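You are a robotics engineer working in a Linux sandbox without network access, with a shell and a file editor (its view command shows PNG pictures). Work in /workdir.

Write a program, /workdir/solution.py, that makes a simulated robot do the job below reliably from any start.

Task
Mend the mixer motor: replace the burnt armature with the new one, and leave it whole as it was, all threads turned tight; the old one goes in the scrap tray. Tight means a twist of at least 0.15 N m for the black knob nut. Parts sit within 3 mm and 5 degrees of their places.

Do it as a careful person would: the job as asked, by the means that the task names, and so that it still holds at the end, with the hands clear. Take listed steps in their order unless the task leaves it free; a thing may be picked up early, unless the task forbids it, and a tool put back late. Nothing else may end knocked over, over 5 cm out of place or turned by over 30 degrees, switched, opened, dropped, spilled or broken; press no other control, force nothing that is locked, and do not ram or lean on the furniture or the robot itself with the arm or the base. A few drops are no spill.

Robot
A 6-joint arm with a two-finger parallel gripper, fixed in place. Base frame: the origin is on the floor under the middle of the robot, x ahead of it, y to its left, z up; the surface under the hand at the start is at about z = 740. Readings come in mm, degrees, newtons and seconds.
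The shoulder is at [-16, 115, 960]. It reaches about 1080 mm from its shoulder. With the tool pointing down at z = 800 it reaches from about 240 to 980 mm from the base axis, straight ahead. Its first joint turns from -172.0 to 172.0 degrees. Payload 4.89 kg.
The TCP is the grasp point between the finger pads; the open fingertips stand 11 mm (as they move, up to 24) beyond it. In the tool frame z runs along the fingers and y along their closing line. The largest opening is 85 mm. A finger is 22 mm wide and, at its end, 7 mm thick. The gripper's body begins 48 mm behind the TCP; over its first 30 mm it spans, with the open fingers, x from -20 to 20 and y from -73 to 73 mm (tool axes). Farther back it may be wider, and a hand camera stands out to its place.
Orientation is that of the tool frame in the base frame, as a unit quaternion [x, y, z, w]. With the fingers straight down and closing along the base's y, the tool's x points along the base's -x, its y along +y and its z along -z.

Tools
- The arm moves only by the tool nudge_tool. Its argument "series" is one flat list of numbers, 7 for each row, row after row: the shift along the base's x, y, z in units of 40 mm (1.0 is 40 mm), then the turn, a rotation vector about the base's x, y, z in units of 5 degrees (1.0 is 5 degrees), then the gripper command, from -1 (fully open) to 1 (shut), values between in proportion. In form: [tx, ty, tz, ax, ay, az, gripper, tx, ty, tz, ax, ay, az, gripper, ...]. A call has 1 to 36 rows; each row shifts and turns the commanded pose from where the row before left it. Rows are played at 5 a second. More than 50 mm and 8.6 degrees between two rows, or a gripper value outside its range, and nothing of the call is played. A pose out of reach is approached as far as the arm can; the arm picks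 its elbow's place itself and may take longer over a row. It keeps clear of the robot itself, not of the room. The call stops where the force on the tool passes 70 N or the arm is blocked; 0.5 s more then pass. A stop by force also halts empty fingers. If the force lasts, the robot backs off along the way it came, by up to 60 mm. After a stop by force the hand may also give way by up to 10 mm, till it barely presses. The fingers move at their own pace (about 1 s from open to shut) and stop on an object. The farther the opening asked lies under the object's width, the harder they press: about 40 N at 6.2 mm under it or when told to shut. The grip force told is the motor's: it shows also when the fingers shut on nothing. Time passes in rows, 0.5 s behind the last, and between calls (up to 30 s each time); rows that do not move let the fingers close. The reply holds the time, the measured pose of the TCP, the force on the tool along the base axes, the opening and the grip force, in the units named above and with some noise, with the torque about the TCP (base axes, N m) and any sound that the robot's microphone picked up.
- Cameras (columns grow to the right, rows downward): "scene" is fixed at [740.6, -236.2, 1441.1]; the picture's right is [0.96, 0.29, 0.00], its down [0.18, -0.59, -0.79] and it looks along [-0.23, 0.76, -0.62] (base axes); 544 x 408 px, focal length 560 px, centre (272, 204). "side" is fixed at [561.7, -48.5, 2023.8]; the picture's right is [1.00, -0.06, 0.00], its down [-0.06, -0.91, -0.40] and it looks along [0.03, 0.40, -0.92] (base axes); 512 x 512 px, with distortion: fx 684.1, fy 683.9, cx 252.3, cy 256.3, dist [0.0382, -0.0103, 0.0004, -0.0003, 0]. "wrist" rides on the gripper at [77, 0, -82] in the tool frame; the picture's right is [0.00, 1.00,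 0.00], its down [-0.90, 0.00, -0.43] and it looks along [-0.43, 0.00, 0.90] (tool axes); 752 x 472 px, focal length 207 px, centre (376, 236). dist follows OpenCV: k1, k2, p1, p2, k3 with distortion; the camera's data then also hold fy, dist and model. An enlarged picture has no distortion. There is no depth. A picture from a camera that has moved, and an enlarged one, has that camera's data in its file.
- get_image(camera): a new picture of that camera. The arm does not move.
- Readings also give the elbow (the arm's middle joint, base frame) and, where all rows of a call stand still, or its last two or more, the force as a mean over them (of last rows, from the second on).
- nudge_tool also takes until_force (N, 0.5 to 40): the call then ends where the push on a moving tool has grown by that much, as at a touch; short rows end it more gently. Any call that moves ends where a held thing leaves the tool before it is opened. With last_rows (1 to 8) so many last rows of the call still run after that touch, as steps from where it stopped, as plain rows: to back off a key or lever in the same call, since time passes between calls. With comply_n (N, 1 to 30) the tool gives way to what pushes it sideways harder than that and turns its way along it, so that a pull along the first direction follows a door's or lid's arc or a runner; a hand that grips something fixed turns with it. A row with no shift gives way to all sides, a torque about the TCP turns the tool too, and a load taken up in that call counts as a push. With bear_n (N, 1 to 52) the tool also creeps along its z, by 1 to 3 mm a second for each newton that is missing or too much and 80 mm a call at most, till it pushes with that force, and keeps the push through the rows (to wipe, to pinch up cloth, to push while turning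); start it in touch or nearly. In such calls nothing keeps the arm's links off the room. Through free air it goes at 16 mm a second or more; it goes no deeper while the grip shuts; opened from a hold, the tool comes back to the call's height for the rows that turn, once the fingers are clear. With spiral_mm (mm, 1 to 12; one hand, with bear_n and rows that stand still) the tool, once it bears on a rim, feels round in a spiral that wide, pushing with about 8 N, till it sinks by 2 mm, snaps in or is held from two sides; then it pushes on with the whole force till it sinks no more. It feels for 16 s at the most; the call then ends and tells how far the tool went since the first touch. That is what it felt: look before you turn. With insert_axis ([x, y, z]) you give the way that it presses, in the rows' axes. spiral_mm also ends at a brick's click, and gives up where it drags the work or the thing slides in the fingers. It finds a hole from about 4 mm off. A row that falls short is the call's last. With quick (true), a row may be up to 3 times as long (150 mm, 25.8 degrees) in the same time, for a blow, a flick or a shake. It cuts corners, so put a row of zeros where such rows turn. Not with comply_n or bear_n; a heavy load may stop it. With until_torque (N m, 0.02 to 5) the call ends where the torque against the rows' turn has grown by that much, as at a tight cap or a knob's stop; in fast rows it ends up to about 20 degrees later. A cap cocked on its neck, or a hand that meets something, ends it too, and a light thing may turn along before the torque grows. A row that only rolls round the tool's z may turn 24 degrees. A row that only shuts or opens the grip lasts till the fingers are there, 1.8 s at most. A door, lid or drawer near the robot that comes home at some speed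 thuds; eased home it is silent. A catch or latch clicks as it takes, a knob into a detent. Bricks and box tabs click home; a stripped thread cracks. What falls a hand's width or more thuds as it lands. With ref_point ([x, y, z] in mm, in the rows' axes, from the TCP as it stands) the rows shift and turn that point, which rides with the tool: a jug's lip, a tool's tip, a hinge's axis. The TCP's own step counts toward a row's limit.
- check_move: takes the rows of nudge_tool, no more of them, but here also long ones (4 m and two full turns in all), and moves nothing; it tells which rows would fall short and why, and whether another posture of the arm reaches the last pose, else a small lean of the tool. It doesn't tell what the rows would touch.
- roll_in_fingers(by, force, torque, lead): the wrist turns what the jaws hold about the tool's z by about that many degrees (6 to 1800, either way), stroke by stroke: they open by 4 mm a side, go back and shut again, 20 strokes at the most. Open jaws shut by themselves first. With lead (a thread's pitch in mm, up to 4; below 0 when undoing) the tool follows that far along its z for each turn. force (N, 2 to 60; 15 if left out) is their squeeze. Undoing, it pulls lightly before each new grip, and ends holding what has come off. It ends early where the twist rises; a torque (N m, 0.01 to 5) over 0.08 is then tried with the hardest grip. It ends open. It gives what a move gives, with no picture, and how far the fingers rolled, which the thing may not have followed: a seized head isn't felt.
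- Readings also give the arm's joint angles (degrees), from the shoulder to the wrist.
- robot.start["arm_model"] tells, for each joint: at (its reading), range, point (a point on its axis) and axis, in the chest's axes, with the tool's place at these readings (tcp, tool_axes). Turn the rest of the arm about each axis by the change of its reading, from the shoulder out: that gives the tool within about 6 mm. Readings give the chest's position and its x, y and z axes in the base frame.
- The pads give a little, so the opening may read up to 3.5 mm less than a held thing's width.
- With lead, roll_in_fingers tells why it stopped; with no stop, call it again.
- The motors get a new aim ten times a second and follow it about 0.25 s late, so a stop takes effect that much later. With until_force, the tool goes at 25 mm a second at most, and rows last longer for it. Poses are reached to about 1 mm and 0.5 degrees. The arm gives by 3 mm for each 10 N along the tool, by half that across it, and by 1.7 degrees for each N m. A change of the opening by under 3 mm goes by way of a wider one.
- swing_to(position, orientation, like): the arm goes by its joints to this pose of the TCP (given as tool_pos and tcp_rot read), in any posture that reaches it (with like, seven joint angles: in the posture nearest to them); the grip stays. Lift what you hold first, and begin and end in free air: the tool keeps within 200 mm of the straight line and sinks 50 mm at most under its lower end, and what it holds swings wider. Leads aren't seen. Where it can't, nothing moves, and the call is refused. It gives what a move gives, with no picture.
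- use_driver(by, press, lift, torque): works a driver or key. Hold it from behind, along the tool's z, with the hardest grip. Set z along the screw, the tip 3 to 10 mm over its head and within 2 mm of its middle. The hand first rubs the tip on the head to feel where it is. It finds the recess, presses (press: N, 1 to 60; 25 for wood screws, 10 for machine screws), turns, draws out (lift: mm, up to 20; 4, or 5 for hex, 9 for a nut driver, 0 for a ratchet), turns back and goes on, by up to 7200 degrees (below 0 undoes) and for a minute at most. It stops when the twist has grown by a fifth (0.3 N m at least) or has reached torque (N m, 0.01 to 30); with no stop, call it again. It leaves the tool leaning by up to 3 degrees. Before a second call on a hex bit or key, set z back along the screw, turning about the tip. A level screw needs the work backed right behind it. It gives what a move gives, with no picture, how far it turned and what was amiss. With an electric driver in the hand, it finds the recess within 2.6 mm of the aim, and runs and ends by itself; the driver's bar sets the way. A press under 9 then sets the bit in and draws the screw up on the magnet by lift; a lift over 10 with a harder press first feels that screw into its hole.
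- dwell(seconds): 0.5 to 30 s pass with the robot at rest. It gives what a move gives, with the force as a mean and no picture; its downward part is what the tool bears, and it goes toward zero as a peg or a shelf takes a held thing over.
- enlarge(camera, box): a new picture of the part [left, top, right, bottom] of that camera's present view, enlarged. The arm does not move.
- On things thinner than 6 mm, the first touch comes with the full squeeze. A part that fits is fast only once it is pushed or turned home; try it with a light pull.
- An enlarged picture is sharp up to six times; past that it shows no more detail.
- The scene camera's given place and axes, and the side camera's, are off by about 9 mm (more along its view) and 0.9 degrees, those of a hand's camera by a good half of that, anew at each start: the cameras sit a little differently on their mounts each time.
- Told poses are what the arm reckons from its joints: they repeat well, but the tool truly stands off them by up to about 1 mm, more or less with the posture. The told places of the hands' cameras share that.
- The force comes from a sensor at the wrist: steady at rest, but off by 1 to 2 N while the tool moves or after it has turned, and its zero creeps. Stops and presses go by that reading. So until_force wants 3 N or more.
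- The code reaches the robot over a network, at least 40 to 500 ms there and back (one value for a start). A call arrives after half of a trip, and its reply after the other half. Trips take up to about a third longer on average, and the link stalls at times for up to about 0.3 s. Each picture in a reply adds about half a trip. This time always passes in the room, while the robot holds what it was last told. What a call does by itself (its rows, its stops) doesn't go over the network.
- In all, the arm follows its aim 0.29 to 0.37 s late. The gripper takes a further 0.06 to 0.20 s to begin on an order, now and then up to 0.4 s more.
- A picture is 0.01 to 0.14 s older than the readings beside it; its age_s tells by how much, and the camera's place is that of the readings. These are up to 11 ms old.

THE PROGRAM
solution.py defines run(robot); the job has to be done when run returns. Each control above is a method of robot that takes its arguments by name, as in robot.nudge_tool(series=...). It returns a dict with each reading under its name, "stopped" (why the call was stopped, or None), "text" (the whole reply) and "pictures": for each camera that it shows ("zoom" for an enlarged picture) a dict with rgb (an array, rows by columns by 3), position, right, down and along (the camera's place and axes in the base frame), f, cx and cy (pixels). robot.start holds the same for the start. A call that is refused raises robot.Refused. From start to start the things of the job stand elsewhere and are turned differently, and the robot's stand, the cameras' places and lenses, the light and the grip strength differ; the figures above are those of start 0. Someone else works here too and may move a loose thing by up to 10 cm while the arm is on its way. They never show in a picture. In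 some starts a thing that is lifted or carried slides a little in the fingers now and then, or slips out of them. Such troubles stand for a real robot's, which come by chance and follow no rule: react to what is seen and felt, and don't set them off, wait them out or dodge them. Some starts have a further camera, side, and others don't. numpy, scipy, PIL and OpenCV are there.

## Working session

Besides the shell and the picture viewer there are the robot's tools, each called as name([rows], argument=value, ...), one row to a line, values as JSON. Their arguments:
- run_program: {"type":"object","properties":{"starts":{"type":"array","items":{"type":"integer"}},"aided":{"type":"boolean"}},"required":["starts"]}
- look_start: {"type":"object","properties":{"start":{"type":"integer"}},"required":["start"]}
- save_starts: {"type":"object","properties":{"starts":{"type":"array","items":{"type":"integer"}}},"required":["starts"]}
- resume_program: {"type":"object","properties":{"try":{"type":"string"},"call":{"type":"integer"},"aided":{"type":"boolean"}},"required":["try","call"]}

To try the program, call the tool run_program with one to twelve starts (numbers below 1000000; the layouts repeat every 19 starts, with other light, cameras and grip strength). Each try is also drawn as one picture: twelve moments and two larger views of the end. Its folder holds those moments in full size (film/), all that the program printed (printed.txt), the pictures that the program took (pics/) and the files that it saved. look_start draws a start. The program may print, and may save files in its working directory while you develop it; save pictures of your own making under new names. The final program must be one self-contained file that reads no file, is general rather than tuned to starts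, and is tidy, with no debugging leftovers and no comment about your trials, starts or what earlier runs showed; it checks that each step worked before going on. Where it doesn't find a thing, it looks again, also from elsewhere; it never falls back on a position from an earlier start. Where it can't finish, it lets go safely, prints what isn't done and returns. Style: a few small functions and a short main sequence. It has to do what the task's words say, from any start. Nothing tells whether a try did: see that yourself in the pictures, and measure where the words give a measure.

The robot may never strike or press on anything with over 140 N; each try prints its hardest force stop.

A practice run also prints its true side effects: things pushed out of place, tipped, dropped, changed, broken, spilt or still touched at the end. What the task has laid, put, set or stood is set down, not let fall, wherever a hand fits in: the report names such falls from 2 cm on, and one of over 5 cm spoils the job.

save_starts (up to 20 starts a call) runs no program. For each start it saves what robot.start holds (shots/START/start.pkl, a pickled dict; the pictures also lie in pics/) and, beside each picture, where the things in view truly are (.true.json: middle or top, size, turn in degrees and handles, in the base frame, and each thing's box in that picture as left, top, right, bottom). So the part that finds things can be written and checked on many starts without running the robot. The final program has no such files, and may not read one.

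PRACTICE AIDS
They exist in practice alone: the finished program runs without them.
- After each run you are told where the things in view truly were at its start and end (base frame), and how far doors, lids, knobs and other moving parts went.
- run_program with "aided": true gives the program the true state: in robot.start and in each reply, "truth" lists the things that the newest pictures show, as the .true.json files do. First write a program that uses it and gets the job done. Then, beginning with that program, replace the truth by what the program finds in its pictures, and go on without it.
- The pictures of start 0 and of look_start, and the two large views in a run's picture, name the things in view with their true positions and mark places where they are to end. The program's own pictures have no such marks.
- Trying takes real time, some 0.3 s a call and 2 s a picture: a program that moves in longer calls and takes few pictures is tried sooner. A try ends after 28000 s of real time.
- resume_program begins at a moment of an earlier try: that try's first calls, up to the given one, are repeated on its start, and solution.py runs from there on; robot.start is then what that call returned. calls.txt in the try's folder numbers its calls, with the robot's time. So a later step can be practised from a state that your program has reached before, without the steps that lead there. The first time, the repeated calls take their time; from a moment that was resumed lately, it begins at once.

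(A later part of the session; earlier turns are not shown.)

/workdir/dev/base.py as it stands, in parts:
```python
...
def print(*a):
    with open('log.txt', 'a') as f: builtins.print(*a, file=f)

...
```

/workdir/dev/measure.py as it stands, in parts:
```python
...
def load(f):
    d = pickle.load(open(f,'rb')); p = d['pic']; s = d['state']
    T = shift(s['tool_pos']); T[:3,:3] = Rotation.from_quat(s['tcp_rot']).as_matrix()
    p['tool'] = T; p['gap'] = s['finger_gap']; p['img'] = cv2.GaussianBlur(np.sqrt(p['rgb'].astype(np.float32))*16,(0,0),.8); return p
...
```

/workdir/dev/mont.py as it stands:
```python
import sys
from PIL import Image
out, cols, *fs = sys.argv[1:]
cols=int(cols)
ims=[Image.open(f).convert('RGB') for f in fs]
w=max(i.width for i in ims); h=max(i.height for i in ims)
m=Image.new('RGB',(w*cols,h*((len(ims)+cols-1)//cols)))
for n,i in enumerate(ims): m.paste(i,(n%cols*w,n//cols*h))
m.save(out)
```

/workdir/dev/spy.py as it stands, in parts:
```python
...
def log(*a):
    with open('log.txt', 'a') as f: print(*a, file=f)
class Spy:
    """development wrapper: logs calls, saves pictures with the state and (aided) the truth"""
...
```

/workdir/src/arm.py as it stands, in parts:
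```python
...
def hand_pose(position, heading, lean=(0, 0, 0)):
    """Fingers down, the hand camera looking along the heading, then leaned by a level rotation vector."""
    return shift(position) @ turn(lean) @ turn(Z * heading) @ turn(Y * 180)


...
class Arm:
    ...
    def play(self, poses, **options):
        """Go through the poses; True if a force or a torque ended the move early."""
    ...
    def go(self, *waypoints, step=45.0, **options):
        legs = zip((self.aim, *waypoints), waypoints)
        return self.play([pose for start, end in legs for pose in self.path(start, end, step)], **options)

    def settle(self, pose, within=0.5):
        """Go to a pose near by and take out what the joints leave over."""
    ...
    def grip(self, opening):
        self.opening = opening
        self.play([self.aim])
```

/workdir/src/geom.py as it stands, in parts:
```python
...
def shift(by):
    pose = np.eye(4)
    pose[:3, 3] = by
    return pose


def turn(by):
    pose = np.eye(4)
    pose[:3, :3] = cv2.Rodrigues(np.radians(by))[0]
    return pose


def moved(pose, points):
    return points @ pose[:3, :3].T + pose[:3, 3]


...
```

```bash
cd /workdir && grep -v "^clock\|^tool_pos\|^tcp_rot\|^ft_force\|^finger_gap\|^grasp_f\|^joint\|^elbow\|^chest\|pic scene" runs/009_start0/log.txt | cut -c1-420
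```

```text
1 nudge 1  t 411.9 [574.4, 347.4, 940.3] h-34 l0.2 F [-2.5, 1.0, -2.9] Tz -0.05 gap 50.0 0.1 j7 55.7  
2 nudge 9  t 414.4 [532.0, 234.5, 808.7] h10 l0.4 F [-0.6, 0.3, -0.9] Tz -0.01 gap 44.8 0.0 j7 1.4  
3 nudge 1  t 415.3 [532.1, 234.6, 808.9] h10 l0.3 F [-0.7, 0.1, -0.4] Tz 0.0 gap 44.8 0.1 j7 1.4  
4 nudge 6  t 417.2 [531.8, 234.5, 768.4] h10 l0.3 F [-0.8, 0.3, -1.2] Tz -0.03 gap 44.8 0.0 j7 1.4  
5 nudge 1  t 418.7 [531.7, 234.5, 768.5] h10 l0.3 F [-0.6, 0.5, -0.6] Tz -0.01 gap 24.8 39.8 j7 1.4  
6 nudge 8  t 421.1 [602.5, 319.3, 892.8] h10 l0.3 F [-0.8, 0.9, -1.4] Tz -0.02 gap 24.8 39.5 j7 7.9  
7 nudge 1  t 422.0 [602.5, 319.0, 892.3] h10 l0.3 F [-1.1, 0.5, -0.8] Tz -0.02 gap 24.8 39.7 j7 7.9  
8 nudge 17 {'until_force': 3} t 425.4 [602.7, 318.9, 881.1] h10 l0.3 F [0.3, -0.6, -0.2] Tz -0.02 gap 24.8 39.6 j7 7.9 stopped in row 14: the force on the tool changed by as much as was asked 
[('bearing bridge', [574.0, 347.0, 837.0], -45.0, 0), ('black knob nut', [489.0, 328.0, 750.0], -94.0, 0), ('black knob nut', [603.0, 319.0, 863.0], -47.0, 0)]
10 roll_ 0 {'by': 1800, 'lead': 0.8, 'torque': 0.25} t 492.6 [602.8, 319.6, 880.6] h-130 l0.4 F [-2.3, 0.6, -3.8] Tz -0.05 gap 36.8 0.0 j7 148.1  ['fingers rolled: 1040.0', 'strokes: 7']
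mean force: [-2.28, 0.6, -3.87]
wrist_torque: [-0.15, -0.45, -0.05]
fingers rolled: 1040.0
strokes: 7
[('bearing bridge', [574.0, 347.0, 837.0], -45.0, 0), ('black knob nut', [489.0, 328.0, 750.0], -94.0, 0), ('black knob nut', [602.0, 319.0, 860.0], -6.0, 0)]
12 roll_ 0 {'by': 1800, 'lead': 0.8, 'torque': 0.25} t 555.2 [602.4, 319.3, 879.6] h-130 l0.9 F [-2.1, 0.8, -3.1] Tz -0.04 gap 37.5 0.1 j7 148.3  ['fingers rolled: 900.0', 'strokes: 6']
mean force: [-2.13, 0.9, -3.2]
wrist_torque: [-0.19, -0.43, -0.04]
fingers rolled: 900.0
strokes: 6
[('bearing bridge', [574.0, 348.0, 837.0], -45.0, 0), ('black knob nut', [489.0, 328.0, 750.0], -94.0, 0), ('black knob nut', [602.0, 319.0, 858.0], 174.0, 0)]
14 roll_ 0 {'by': 1800, 'lead': 0.8, 'torque': 0.25} t 591.4 [602.3, 319.4, 879.9] h37 l0.9 F [0.7, -0.6, 0.4] Tz 0.01 gap 37.5 0.1 j7 -18.7 the twist at the wrist rose to the torque asked for ['fingers rolled: 229.0', 'strokes: 4']
mean force: [0.92, -0.78, 0.12]
wrist_torque: [0.11, 0.14, 0.01]
fingers rolled: 229.0
strokes: 4
stopped: the twist at the wrist rose to the torque asked for
[('bearing bridge', [574.0, 348.0, 837.0], -45.0, 0), ('black knob nut', [489.0, 328.0, 750.0], -94.0, 0), ('black knob nut', [602.0, 319.0, 858.0], -81.0, 0)]
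16 nudge 3  t 593.2 [601.9, 319.2, 950.1] h37 l0.8 F [0.7, -0.8, 0.4] Tz 0.01 gap 45.5 0.0 j7 -18.7  
17 nudge 7  t 595.3 [489.0, 327.7, 808.9] h10 l0.4 F [0.9, -0.1, -0.2] Tz 0.02 gap 45.5 0.0 j7 12.7  
18 nudge 1  t 596.2 [489.1, 327.6, 808.9] h10 l0.3 F [0.5, -0.8, -0.3] Tz 0.01 gap 45.5 0.1 j7 12.7  
19 nudge 1  t 597.1 [489.1, 327.6, 808.9] h10 l0.3 F [0.5, -0.5, -0.1] Tz 0.02 gap 45.5 0.1 j7 13.1  
20 nudge 6  t 599.0 [489.5, 327.7, 769.3] h10 l0.3 F [0.7, 0.1, -0.3] Tz 0.01 gap 45.5 0.0 j7 13.2  
21 nudge 1  t 600.5 [489.5, 327.7, 768.9] h10 l0.3 F [0.4, -0.2, 0.6] Tz 0.02 gap 24.0 39.6 j7 13.2  
22 nudge 7  t 602.7 [547.1, 376.0, 893.3] h10 l0.2 F [0.3, 0.1, 0.0] Tz 0.02 gap 24.0 40.7 j7 15.2  
23 nudge 1  t 603.6 [546.7, 375.7, 892.9] h10 l0.1 F [0.3, -0.4, 0.0] Tz 0.02 gap 24.0 40.1 j7 15.2  
24 nudge 17 {'until_force': 3} t 607.0 [546.1, 375.7, 881.6] h10 l0.1 F [-1.7, 0.6, -1.0] Tz -0.02 gap 24.0 39.9 j7 15.2 stopped in row 14: the force on the tool changed by as much as was asked 
[('bearing bridge', [574.0, 348.0, 837.0], -45.0, 0), ('black knob nut', [546.0, 376.0, 863.0], -95.0, 0), ('black knob nut', [602.0, 319.0, 858.0], -81.0, 0)]
26 roll_ 0 {'by': 1800, 'lead': 0.8, 'torque': 0.25} t 670.2 [546.1, 375.8, 881.2] h-130 l0.8 F [-2.7, 0.9, -4.0] Tz -0.05 gap 36.0 0.0 j7 155.7  ['fingers rolled: 1040.0', 'strokes: 7']
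mean force: [-2.52, 1.0, -4.03]
wrist_torque: [-0.22, -0.5, -0.05]
fingers rolled: 1040.0
strokes: 7
[('bearing bridge', [574.0, 348.0, 837.0], -45.0, 0), ('black knob nut', [546.0, 376.0, 860.0], -57.0, 0), ('black knob nut', [602.0, 319.0, 858.0], -81.0, 0)]
28 roll_ 0 {'by': 1800, 'lead': 0.8, 'torque': 0.25} t 732.1 [546.5, 376.2, 879.5] h-131 l0.7 F [-2.5, 0.8, -3.7] Tz -0.05 gap 36.8 0.1 j7 155.5  ['fingers rolled: 900.0', 'strokes: 6']
mean force: [-2.36, 0.7, -3.63]
wrist_torque: [-0.19, -0.48, -0.05]
fingers rolled: 900.0
strokes: 6
[('bearing bridge', [574.0, 348.0, 837.0], -45.0, 0), ('black knob nut', [546.0, 376.0, 858.0], 121.0, 0), ('black knob nut', [602.0, 319.0, 858.0], -81.0, 0)]
30 roll_ 0 {'by': 1800, 'lead': 0.8, 'torque': 0.25} t 767.3 [545.8, 375.5, 879.5] h40 l1.1 F [0.9, -0.4, 0.3] Tz -0.01 gap 36.5 0.0 j7 -15.4 the twist at the wrist rose to the torque asked for ['fingers rolled: 229.0', 'strokes: 4']
mean force: [0.86, -0.4, 0.58]
wrist_torque: [0.08, 0.16, -0.01]
fingers rolled: 229.0
strokes: 4
stopped: the twist at the wrist rose to the torque asked for
[('bearing bridge', [574.0, 348.0, 837.0], -45.0, 0), ('black knob nut', [546.0, 376.0, 858.0], -132.0, 0), ('black knob nut', [602.0, 319.0, 858.0], -81.0, 0)]
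32 nudge 3  t 769.2 [545.5, 375.3, 949.8] h40 l0.9 F [0.5, -0.8, 0.4] Tz -0.01 gap 45.5 0.1 j7 -15.4  
```

```bash
cd /workdir && tail -3 runs/009_start0/calls.txt && cat > dev/exp.py <<'EOF'

def run(robot):
    robot = Spy(robot); a = Arm(robot)
    def tr():
        r = robot.get_image(camera='scene')
        log([(t['name'], t['centre'], t['yaw'], t['tilt']) for t in r['truth'] if t['name'][:4] in ('blac', 'bear')])
    m = shift([574.1, 347.4, 740]) @ turn(Z * -45)
    def rolls(deg, n, **k):
        a.play([turn_about(a.aim, -deg * (i + 1)) for i in range(n)], **k)
    def turn_about(p, d): return p @ turn(Z * -d)
    q = moved(m, np.array([-40, 0, 137.])); a.opening = 40
    a.go(hand_pose(q + 30 * Z, 60)); a.settle(hand_pose(q, 60)); a.grip(0); tr()
    log('undo')
    for i in range(14):
        rolls(-3, 1)
        if i % 2: tr()
    log('redo')
    for i in range(26):
        rolls(3, 1)
        if i % 2: tr()
    for i in range(10):
        rolls(10, 1); tr()
    a.grip(40)
    q2 = moved(m, np.array([40, 0, 137.]))
    a.go(hand_pose(q + 50 * Z, 60), hand_pose(q2 + 50 * Z, -135)); a.settle(hand_pose(q2, -135)); tr()
    # own strokes
    def stroke(sign, dz, **k):
        a.grip(0)
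        a.play([shift(Z * dz * (i + 1) / 13) @ a.aim @ turn(Z * sign * 23.9 * (i + 1)) for i in range(13)], **k)
    def back(sign):
        a.grip(36)
        a.play([a.aim @ turn(Z * -sign * 23.9 * (i + 1)) for i in range(13)])
    for i in range(9):
        stroke(-1, 0); tr()
        p = a.aim
        a.go(shift(Z * 2.5) @ p); a.go(p)
        back(-1); a.go(shift(Z * .69) @ a.aim)
    tr()
EOF
cat src/geom.py src/arm.py dev/spy.py dev/exp.py > solution.py
```

```text
67 767.3 s roll_in_fingers
68 767.4 s get_image
69 769.2 s nudge_tool
```

resume_program(try="009_start0", call=69, aided=true)

```text
start 0: the program ran to its end; ended at 954 s after 165 calls; force stops 0; side effects: none; picture: runs/010_start0/film.png
truly, at the start (base frame, mm): new armature middle [781.0, 332.0, 803.0], turned -63.0 degrees; bearing bridge middle [574.0, 348.0, 837.0], turned -45.0 degrees; black knob nut middle [546.0, 376.0, 858.0], turned -45.0 degrees; black knob nut middle [602.0, 320.0, 858.0], turned -45.0 degrees; burnt armature middle [574.0, 348.0, 807.0], turned -45.0 degrees; mixer scrap top [617.0, 518.0, 744.0], turned 121.0 degrees; mixer motor frame middle [574.0, 348.0, 802.0], turned -45.0 degrees; lock nut middle [334.0, 567.0, 747.0], turned -45.0 degrees; canopy middle [419.0, 638.0, 774.0], turned -45.0 degrees; thumb nut middle [293.0, 608.0, 752.0], turned -45.0 degrees; scrap tray middle [617.0, 518.0, 755.0], turned 121.0 degrees
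truly, at the end (base frame, mm): new armature middle [781.0, 332.0, 803.0], turned -63.0 degrees; bearing bridge middle [574.0, 348.0, 837.0], turned -45.0 degrees; black knob nut middle [546.0, 376.0, 858.0], turned -164.0 degrees; black knob nut middle [602.0, 319.0, 863.0], turned -170.0 degrees; burnt armature middle [574.0, 348.0, 807.0], turned -45.0 degrees; mixer scrap top [617.0, 518.0, 744.0], turned 121.0 degrees; mixer motor frame middle [574.0, 348.0, 802.0], turned -45.0 degrees; armature stand middle [781.0, 332.0, 749.0], turned -63.0 degrees; scrap tray middle [617.0, 518.0, 755.0], turned 121.0 degrees; canopy middle [419.0, 638.0, 774.0], turned -45.0 degrees; lock nut middle [334.0, 567.0, 747.0], turned -45.0 degrees; leaflet middle [782.0, 696.0, 873.0], turned -44.0 degrees; thumb nut middle [293.0, 608.0, 752.0], turned -45.0 degrees
```

```bash
cd /workdir && grep -v "pic scene" runs/010_start0/log.txt | sed -e "s/('bearing bridge', \[574.0, 34[78].0, 837.0\], /(B /; s/'black knob nut', //g; s/nudge //; s/\.0\b//g" | cut -c1-150 | awk 'NR<=84 || NR>140'
```

```text
1 3  t 770.6 [545.9, 375.5, 907] h60 l0 F [1.6, -0.5, 1.3] Tz 0.01 gap 40.5 0.1 j7 -34.7  
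2 1  t 771.5 [546.1, 375.5, 876.5] h60 l0.1 F [1.1, -0.8, 1.7] Tz 0.01 gap 40.5 0 j7 -34.6  
3 1  t 773 [545.9, 375.5, 876.9] h60 l0 F [1.5, -0.4, 1.2] Tz -0.02 gap 24.8 39.5 j7 -34.6  
[(B -45, 0), ([546, 376, 858], -132, 0), ([602, 319, 858], -81, 0)]
undo
5 1  t 774.1 [545.9, 375.5, 876.9] h62 l0 F [0.7, 0.1, 1.7] Tz -0.26 gap 24.8 40 j7 -37.2  
6 1  t 775 [546, 375.5, 876.9] h66 l0 F [1, -0.2, 2.2] Tz -0.18 gap 24.8 39.6 j7 -40.3  
[(B -45, 0), ([546, 376, 858], -126, 0), ([602, 319, 858], -81, 0)]
8 1  t 776.2 [546, 375.5, 876.9] h68 l0 F [1.6, -1.1, 1.4] Tz -0.16 gap 24.8 40.6 j7 -43.2  
9 1  t 777.1 [546, 375.5, 876.9] h71 l0 F [1.6, -0.5, 1.5] Tz -0.14 gap 24.8 39.8 j7 -46.4  
[(B -45, 0), ([546, 376, 858], -120, 0), ([602, 319, 858], -81, 0)]
11 1  t 778.2 [546, 375.5, 876.9] h75 l0 F [2, -0.4, 2] Tz -0.1 gap 24.8 39.7 j7 -49.5  
12 1  t 779.1 [546, 375.5, 876.9] h78 l0 F [2, -0.9, 1.4] Tz -0.09 gap 24.8 39.7 j7 -52.6  
[(B -45, 0), ([546, 376, 858], -114, 0), ([602, 319, 858], -81, 0)]
14 1  t 780.2 [546, 375.5, 876.9] h81 l0 F [2.2, -0.8, 1.5] Tz -0.09 gap 24.8 40.2 j7 -55.5  
15 1  t 781.1 [546, 375.5, 876.9] h84 l0 F [1.6, -0.9, 1.9] Tz -0.05 gap 24.8 39.9 j7 -58.5  
[(B -45, 0), ([546, 376, 858], -108, 0), ([602, 319, 858], -81, 0)]
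17 1  t 782.3 [546, 375.5, 876.9] h87 l0 F [2.2, -0.9, 2.3] Tz -0.05 gap 24.8 40 j7 -61.5  
18 1  t 783.2 [546, 375.5, 876.9] h90 l0 F [1.9, -0.9, 2] Tz -0.05 gap 24.8 39.8 j7 -64.8  
[(B -45, 0), ([546, 376, 858], -102, 0), ([602, 319, 858], -81, 0)]
20 1  t 784.3 [546.1, 375.5, 876.9] h93 l0 F [2.2, -0.5, 2] Tz -0.02 gap 24.8 40.8 j7 -67.5  
21 1  t 785.2 [546.1, 375.5, 876.9] h96 l0 F [2.5, -0.6, 1.8] Tz -0.03 gap 24.8 39.8 j7 -70.7  
[(B -45, 0), ([546, 376, 858], -96, 0), ([602, 319, 858], -81, 0)]
23 1  t 786.3 [546.1, 375.5, 876.9] h99 l0.1 F [2.4, -0.2, 2] Tz -0.02 gap 24.8 39.7 j7 -73.7  
24 1  t 787.2 [546.1, 375.5, 876.9] h102 l0 F [2, -0.9, 2] Tz 0 gap 24.8 39.8 j7 -76.5  
[(B -45, 0), ([546, 376, 858], -90, 0), ([602, 319, 858], -81, 0)]
redo
26 1  t 788.3 [546.1, 375.5, 876.9] h99 l0 F [2.2, -0.7, 2.5] Tz 0.08 gap 24.8 39.8 j7 -74  
27 1  t 789.2 [546.1, 375.5, 876.9] h96 l0.2 F [2.2, -1.3, 1.6] Tz 0.07 gap 24.8 38.8 j7 -71  
[(B -45, 0), ([546, 376, 858], -95, 0), ([602, 319, 858], -81, 0)]
29 1  t 790.4 [546, 375.5, 876.9] h93 l0.2 F [1.6, -1.4, 1.9] Tz 0.07 gap 24.8 39.9 j7 -67.9  
30 1  t 791.3 [546, 375.5, 876.9] h90 l0 F [1.8, -0.7, 2] Tz 0.09 gap 24.8 39 j7 -65  
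[(B -45, 0), ([546, 376, 858], -101, 0), ([602, 319, 858], -81, 0)]
32 1  t 792.5 [546, 375.5, 876.9] h87 l0 F [1.9, -0.6, 2] Tz 0.14 gap 24.8 39.7 j7 -62  
33 1  t 793.4 [546, 375.5, 876.9] h84 l0 F [1.7, -1, 1.5] Tz 0.1 gap 24.8 39.7 j7 -58.9  
[(B -45, 0), ([546, 376, 858], -107, 0), ([602, 319, 858], -81, 0)]
35 1  t 794.5 [546, 375.5, 876.9] h81 l0 F [2, -1, 1.2] Tz 0.13 gap 24.8 39.9 j7 -55.8  
36 1  t 795.4 [546, 375.5, 876.9] h78 l0.2 F [2, -0.2, 1.4] Tz 0.14 gap 24.8 39.8 j7 -53.1  
[(B -45, 0), ([546, 376, 858], -113, 0), ([602, 319, 858], -81, 0)]
38 1  t 796.5 [546, 375.5, 876.9] h75 l0.1 F [2.2, -0.6, 1.7] Tz 0.16 gap 24.8 40.2 j7 -50.2  
39 1  t 797.5 [545.9, 375.5, 876.9] h72 l0.2 F [1.1, -1.1, 1.8] Tz 0.21 gap 24.8 39.7 j7 -47.2  
[(B -45, 0), ([546, 376, 858], -118, 0), ([602, 319, 858], -81, 0)]
41 1  t 798.6 [545.9, 375.5, 876.6] h69 l0 F [1, -0.2, 2] Tz 0.15 gap 24.5 40.2 j7 -44.2  
42 1  t 799.5 [545.9, 375.5, 876.3] h66 l0 F [1.6, -0.9, 0.9] Tz 0.11 gap 24 39.7 j7 -40.8  
[(B -45, 0), ([546, 376, 858], -119, 0), ([602, 319, 858], -81, 0)]
44 1  t 801.5 [546, 375.6, 876.3] h63 l0.1 F [1.4, -1.2, 0.1] Tz 0.06 gap 24 39.8 j7 -37.8  
45 1  t 802.4 [546, 375.6, 876.3] h60 l0.1 F [1, -0.9, -0.1] Tz 0.21 gap 24 39.8 j7 -35.1  
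[(B -45, 0), ([546, 376, 858], -122, 0), ([602, 319, 858], -81, 0)]
47 1  t 803.5 [546.2, 375.8, 876.3] h57 l0.1 F [1.6, -0.3, -1.6] Tz 0.23 gap 24 39.9 j7 -32.1  
48 1  t 804.4 [546.2, 375.8, 876.3] h55 l0.1 F [0.1, -0.6, -1.4] Tz 0.23 gap 24 39.9 j7 -29.4  
[(B -46, 0), ([546, 376, 858], -127, 0), ([602, 319, 858], -81, 0)]
50 1  t 805.5 [546.2, 375.9, 876.3] h52 l0.1 F [2.1, -0.5, -2.2] Tz 0.24 gap 23.5 39.7 j7 -26.3  
51 1  t 806.5 [546.2, 375.9, 876.3] h49 l0.2 F [0.7, -2.1, -1.4] Tz 0.35 gap 23.5 39.9 j7 -23.5  
[(B -46, 0), ([546, 376, 858], -132, 0), ([602, 319, 858], -81, 0)]
53 1  t 807.5 [546.2, 375.9, 876.3] h46 l0.3 F [0.8, -0.7, -1.6] Tz 0.35 gap 23.5 39.9 j7 -20.3  
54 1  t 808.5 [546.2, 376, 876.3] h43 l0.3 F [1, -0.5, -1.7] Tz 0.35 gap 23.5 39.8 j7 -17.5  
[(B -46, 0), ([546, 376, 858], -137, 0), ([602, 319, 858], -81, 0)]
56 1  t 809.6 [546.2, 376, 876.2] h39 l0.3 F [0.2, -0.6, -1.1] Tz 0.39 gap 23.5 40 j7 -14.2  
57 1  t 810.5 [546.2, 376, 876.2] h37 l0.2 F [0.6, -0.8, -2.5] Tz 0.28 gap 23.5 40.2 j7 -11.6  
[(B -46, 0), ([546, 376, 858], -142, 0), ([602, 319, 858], -81, 0)]
59 1  t 811.6 [546.2, 376, 876.2] h34 l0.3 F [1, -2.4, -1.6] Tz 0.34 gap 24 39.9 j7 -8.4  
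60 1  t 812.5 [546.2, 376, 876.2] h31 l0.3 F [0.5, -1.6, -1.6] Tz 0.45 gap 24 39.9 j7 -5.6  
[(B -46, 0), ([546, 376, 858], -148, 0), ([602, 319, 858], -81, 0)]
62 1  t 813.6 [546.3, 376, 876.2] h28 l0.3 F [0.3, 0.2, -3.1] Tz 0.53 gap 24 40 j7 -2.6  
63 1  t 814.6 [546.3, 376, 876.2] h25 l0.3 F [0.9, -0.7, -2.4] Tz 0.53 gap 24 39.4 j7 0.5  
[(B -46, 0), ([546, 376, 858], -153, 0), ([602, 319, 858], -81, 0)]
65 1  t 815.7 [546.2, 376, 876.2] h15 l0.1 F [0.8, 0.1, -3] Tz 0.61 gap 24 39.8 j7 10.1  
[(B -46, 0), ([546, 376, 858], -161, 0), ([602, 319, 858], -81, 0)]
67 1  t 816.8 [546.2, 376.1, 875.9] h5 l0.1 F [-0.1, -0.9, -3.3] Tz 0.42 gap 24.8 40.2 j7 20.5  
[(B -46, 0), ([546, 376, 858], -163, 0), ([602, 319, 858], -81, 0)]
69 1  t 817.9 [546.6, 376.1, 875.9] h-6 l0.2 F [2.6, 0.2, -3.8] Tz 0.22 gap 24.8 39.7 j7 30.9  
[(B -46, 0), ([546, 376, 858], -163, 0), ([602, 319, 858], -81, 0)]
71 1  t 819 [545.2, 376.6, 876.1] h-16 l0.4 F [-3.3, 1.2, -2.6] Tz 0.1 gap 24 39.9 j7 41.1  
[(B -46, 0), ([546, 376, 858], -163, 0), ([602, 319, 858], -81, 0)]
73 1  t 820.1 [546.5, 376, 875.8] h-25 l0.2 F [0.2, 1.7, -4.2] Tz 0.49 gap 24.5 39.8 j7 50.2  
[(B -46, 0), ([546, 376, 858], -163, 0), ([602, 319, 858], -81, 0)]
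75 1  t 821.2 [546.1, 376.2, 875.7] h-35 l0.1 F [-2.1, 1.2, -3.9] Tz 0.28 gap 24.8 39.7 j7 60.5  
[(B -46, 0), ([546, 376, 858], -163, 0), ([602, 319, 858], -81, 0)]
77 1  t 822.3 [547.1, 375.4, 875.8] h-46 l0.2 F [1.7, 1.2, -5.1] Tz 0.15 gap 24.8 39.6 j7 70.7  
[(B -46, 0), ([546, 376, 858], -164, 0), ([602, 319, 858], -81, 0)]
79 1  t 823.5 [546.2, 376.4, 876.1] h-56 l0.1 F [-2.8, 2.8, -3.5] Tz 0.27 gap 23.5 40 j7 80.7  
[(B -46, 0), ([546, 376, 858], -164, 0), ([602, 319, 858], -81, 0)]
81 1  t 824.6 [546.7, 375.1, 875.8] h-65 l0.1 F [-0.9, -2.3, -4.5] Tz 0.41 gap 24.5 39.9 j7 90.5  
[(B -46, 0), ([546, 376, 858], -164, 0), ([602, 319, 858], -81, 0)]
139 13  t 915 [602.7, 319.3, 880.4] h-135 l0.2 F [-2.5, 1.4, -3.3] Tz -0.05 gap 36.5 0.1 j7 153.5  
140 1  t 916 [602.8, 319.3, 880.6] h-135 l0.2 F [-2.7, 1.1, -3.2] Tz -0.05 gap 36.5 0.1 j7 153.5  
141 1  t 917.5 [602.6, 319.4, 880.7] h-135 l0.2 F [-3.3, 2.2, -3.4] Tz -0.04 gap 24.5 39.7 j7 153.5  
142 13  t 920.8 [602.8, 319.3, 881.4] h176 l0.3 F [2.5, -0.7, 2.3] Tz 0 gap 24.5 39.6 j7 -157.5  
[(B -45, 0), ([546, 376, 858], -164, 0), ([602, 319, 863], -69, 0)]
144 1  t 921.9 [602.8, 319.3, 881.5] h176 l0.3 F [2.8, -0.7, -3.1] Tz 0.05 gap 24.5 39.5 j7 -157.4  
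145 1  t 922.8 [602.8, 319.3, 881.4] h176 l0.3 F [1.9, -1.3, 2.2] Tz 0.03 gap 24.5 39.6 j7 -157.3  
146 1  t 924.5 [603, 319.3, 881] h176 l0.3 F [2.8, -0.9, 2.9] Tz 0.03 gap 36 0.1 j7 -157.3  
147 13  t 927.9 [603, 319.4, 880.9] h-136 l0.3 F [-2.6, 1.4, -3.7] Tz -0.05 gap 36 0.1 j7 153.8  
148 1  t 928.8 [602.8, 319.4, 882.1] h-135 l0.3 F [-3, 1, -3.6] Tz -0.06 gap 36 0.1 j7 153.6  
149 1  t 930.3 [602.7, 319.6, 882.2] h-135 l0.3 F [-3.4, 1.7, -3.3] Tz -0.06 gap 24.5 40.1 j7 153.7  
150 13  t 933.6 [603, 318.9, 882.3] h176 l0.2 F [2.7, -1.2, 5.9] Tz 0.01 gap 24.5 39.9 j7 -157.5  
[(B -45, 0), ([546, 376, 858], -164, 0), ([603, 319, 863], -118, 0)]
152 1  t 934.7 [603.1, 318.9, 884.2] h176 l0.3 F [2.9, -1, 2.4] Tz 0.02 gap 24.5 40.2 j7 -157.4  
153 1  t 935.6 [603.1, 319.1, 882.4] h175 l0.2 F [2.9, -1.3, 3] Tz 0.03 gap 24.5 39.9 j7 -157.3  
154 1  t 937 [603.2, 318.9, 881.1] h175 l0.2 F [2.5, -1.3, 3.1] Tz 0.03 gap 36 0 j7 -157.3  
155 13  t 940.3 [602.7, 318.9, 881.6] h-135 l0.1 F [-3.1, 1, -3] Tz -0.06 gap 36 0 j7 153.5  
156 1  t 941.2 [602.8, 318.8, 882.7] h-135 l0.1 F [-2.7, 1, -3.8] Tz -0.06 gap 36 0.1 j7 153.2  
157 1  t 942.7 [602.8, 318.9, 882.8] h-135 l0.1 F [-3, 1.1, -3.4] Tz -0.07 gap 24.8 39.3 j7 153.2  
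158 13  t 946 [602.4, 318.8, 882.8] h176 l0.3 F [2.3, -1.3, 3.2] Tz 0.02 gap 24.8 39.6 j7 -157.3  
[(B -45, 0), ([546, 376, 858], -164, 0), ([602, 319, 863], -170, 0)]
160 1  t 947.1 [602.6, 319.1, 885] h175 l0.3 F [2.3, -1.1, 2.4] Tz 0.03 gap 24.8 39.7 j7 -157.2  
161 1  t 948 [602.8, 319.1, 882.8] h175 l0.3 F [2.3, -1, 3.3] Tz 0.04 gap 24.8 39.8 j7 -157.2  
162 1  t 949.4 [602.8, 319.1, 882.8] h175 l0.2 F [2.3, -1, 2.9] Tz 0.04 gap 35.5 0.2 j7 -157.2  
163 13  t 952.7 [602.9, 319.2, 882] h-136 l0.4 F [-2.4, 1.2, -3.9] Tz -0.06 gap 35.5 0.2 j7 153.8  
164 1  t 953.6 [602.7, 319.1, 883.2] h-135 l0.3 F [-2.2, 0.9, -3.5] Tz -0.06 gap 35.5 0.1 j7 153.6  
[(B -45, 0), ([546, 376, 858], -164, 0), ([602, 319, 863], -170, 0)]
```

```bash
cd /workdir
python dev/mont.py /tmp/a.png 4 shots/{1,2,3,4,5,6,8,9,11,12,13,17}/pics/000_scene.png && python - <<'EOF'
import pickle,glob,cv2,numpy as np
im=cv2.imread('/tmp/a.png'); cv2.imwrite('/tmp/a.png',cv2.resize(im,None,fx=.8,fy=.8,interpolation=cv2.INTER_AREA))
ims=[]
for s in (1,2,3,4,5,6,8,9,11,12,13,17):
    for f in sorted(glob.glob(f'/workdir/runs/008_start{s}/z*.pkl')):
        d=pickle.load(open(f,'rb'))
        if d['tag']=='over': ims.append(cv2.resize(cv2.imdecode(d['pic']['png'],1)[:,:,::-1],None,fx=.75,fy=.75,interpolation=cv2.INTER_AREA))
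print({k:v for k,v in d['pic'].items() if k!='png'}, d['state']['tcp_rot'])
cv2.imwrite('/tmp/b.png',np.vstack([np.hstack(ims[i:i+3]) for i in range(0,12,3)]))
EOF
```

```text
{'position': array([  38.6,  872.2, 1437.5]), 'right': array([-0.5371, -0.8435,  0.    ]), 'down': array([-0.5723,  0.3644, -0.7347]), 'along': array([ 0.6197, -0.3946, -0.6784]), 'f': 513.5, 'cx': 272.0, 'cy': 204.0, 'age_s': 0.04} [-0.404, 0.915, 0.001, 0.0]
```

View /tmp/a.png

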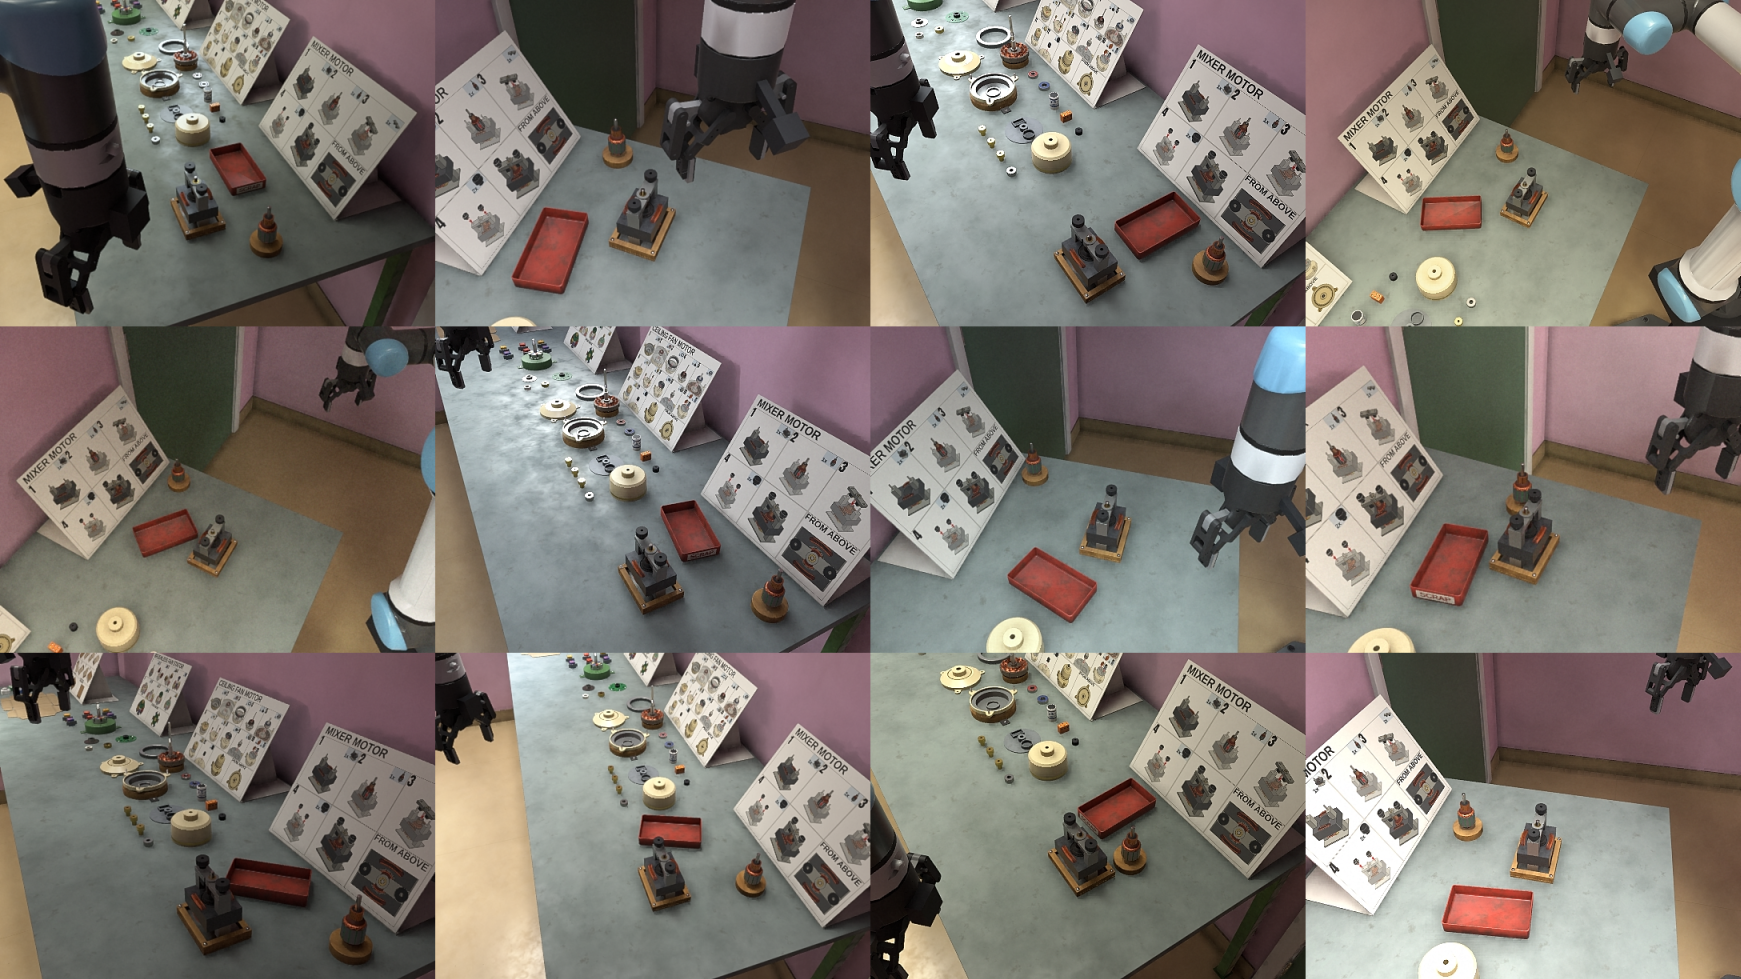

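View /tmp/b.png

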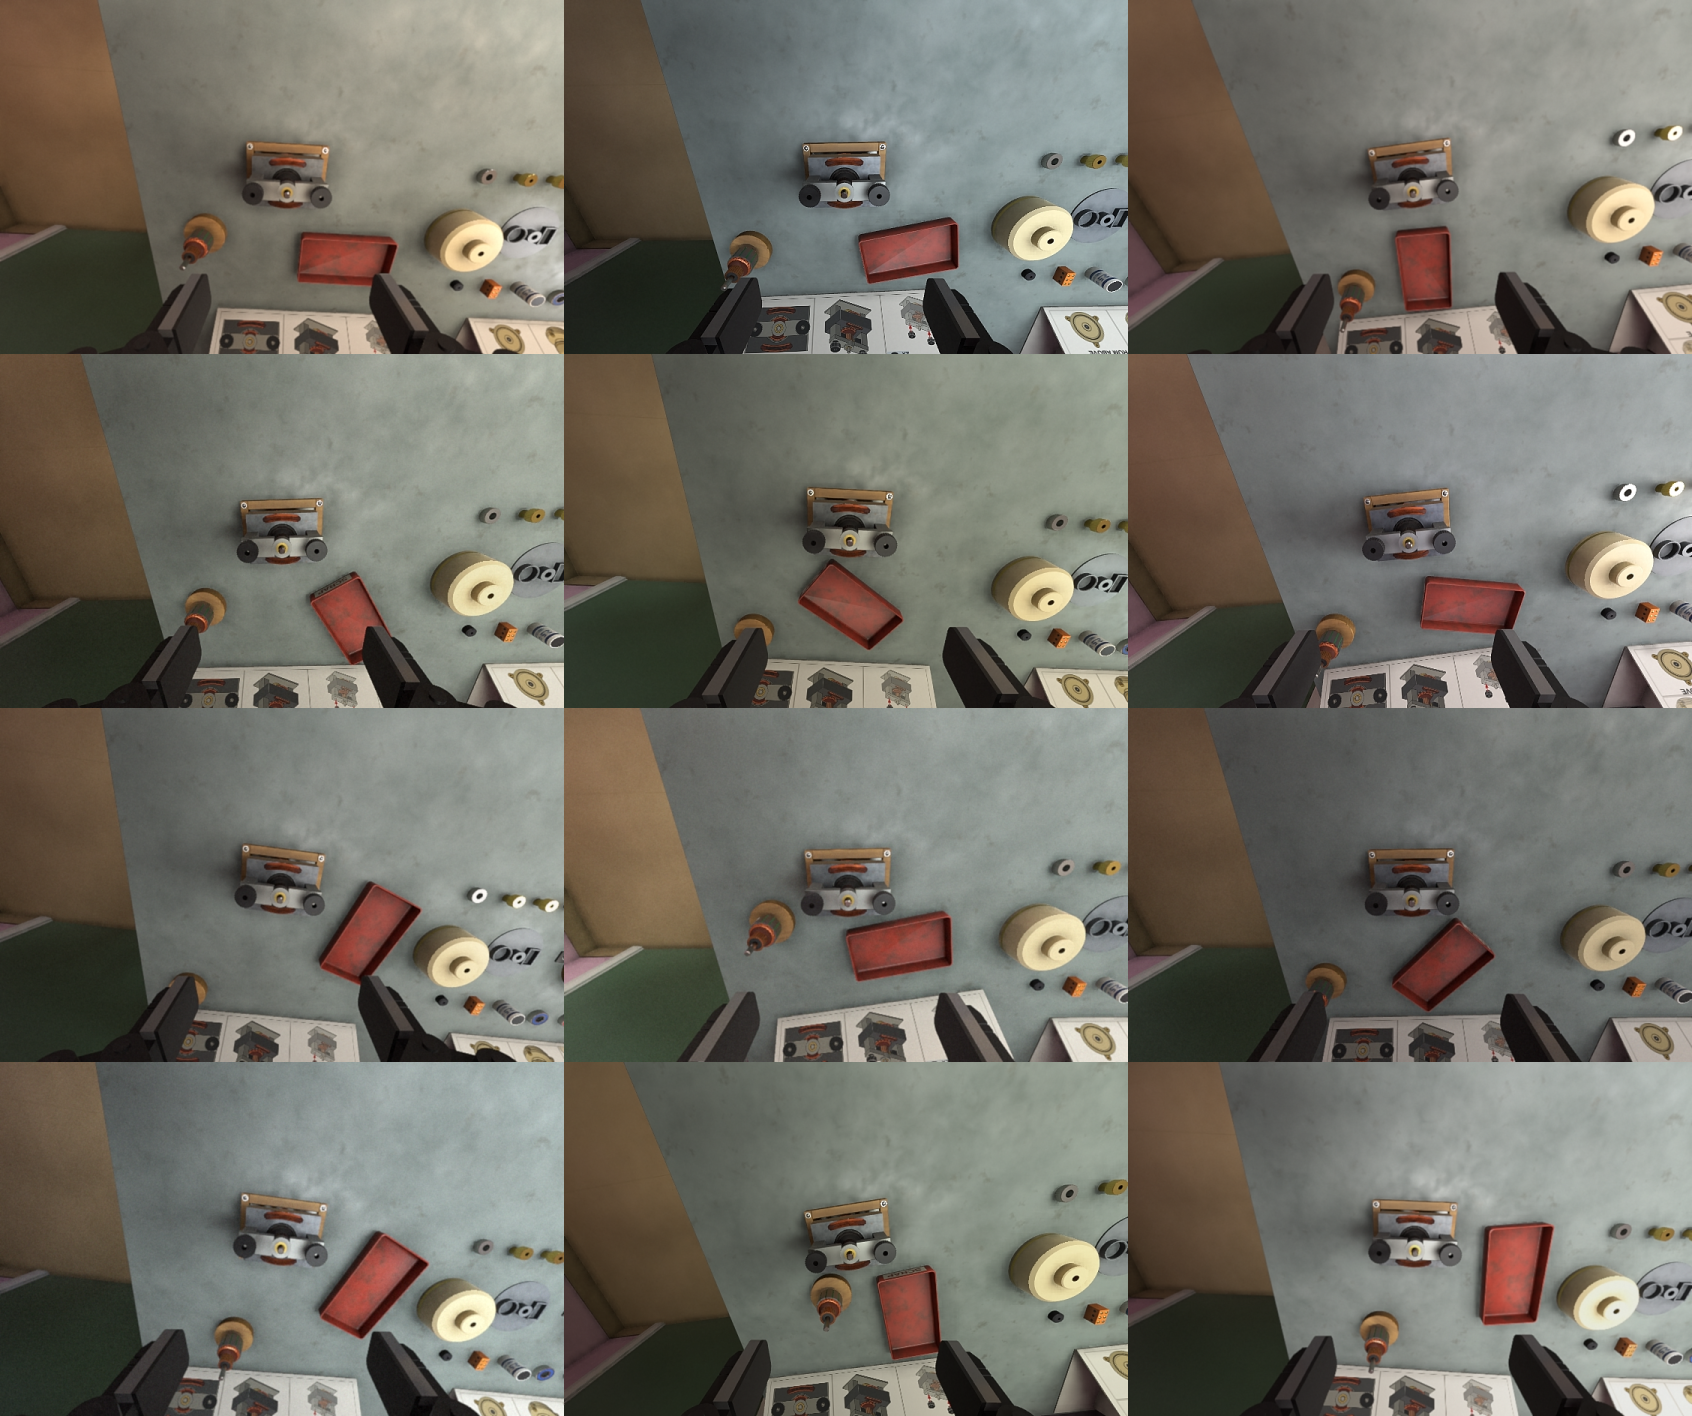

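```bash
cd /workdir && python - <<'EOF'
import pickle,glob,cv2,numpy as np
def im(f):
    p=pickle.load(open(f,'rb'))['pic']; a=p['rgb'] if 'rgb' in p else cv2.imdecode(p['png'],1)
    return cv2.resize(a[:,:,::-1],(602,378),interpolation=cv2.INTER_AREA)
for r in ('005','006','007'):
    print(r,[(f[-13:-10],pickle.load(open(f,'rb'))['state']['finger_gap']) for f in sorted(glob.glob(f'runs/{r}_start0/z*wrist.pkl'))])
fs=['runs/008_start1/z005_wrist.pkl','runs/008_start11/z007_wrist.pkl','runs/008_start3/z011_wrist.pkl','runs/008_start1/z018_wrist.pkl','runs/008_start1/z027_wrist.pkl']
for r in ('005','006'):
    fs+=[f for f in sorted(glob.glob(f'runs/{r}_start0/z*wrist.pkl')) if 20<pickle.load(open(f,'rb'))['state']['finger_gap']<26][:2]
print(fs)
ims=[im(f) for f in fs]; ims+=[ims[0]*0]*(9-len(ims))
cv2.imwrite('/tmp/b.png',np.vstack([np.hstack(ims[i:i+3]) for i in range(0,9,3)]))
EOF
```

```text
005 [('001', 24.8), ('003', 24.8), ('004', 39.5), ('005', 23.5), ('007', 23.5), ('008', 40.5), ('009', 84.8), ('011', 84.8)]
006 [('001', 24.0), ('002', 24.0), ('004', 85.2), ('005', 85.2), ('006', 85.2), ('007', 85.2), ('008', 45.2), ('009', 22.8), ('010', 22.8)]
007 [('001', 22.8), ('003', 22.8), ('004', 22.8), ('006', 22.8), ('007', 45.2), ('008', 85.2), ('009', 85.2), ('010', 85.2), ('011', 22.8), ('012', 22.8), ('013', 22.8), ('014', 45.2), ('015', 24.0), ('016', 45.2), ('017', 0.0), ('018', 0.0), ('019', 0.0), ('020', 0.0), ('021', 0.0), ('022', 0.0), ('023', 0.0), ('024', 0.0), ('025', 0.0), ('026', 0.0), ('027', 0.0), ('028', 0.0)]
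['runs/008_start1/z005_wrist.pkl', 'runs/008_start11/z007_wrist.pkl', 'runs/008_start3/z011_wrist.pkl', 'runs/008_start1/z018_wrist.pkl', 'runs/008_start1/z027_wrist.pkl', 'runs/005_start0/z001_wrist.pkl', 'runs/005_start0/z003_wrist.pkl', 'runs/006_start0/z001_wrist.pkl', 'runs/006_start0/z002_wrist.pkl']
```

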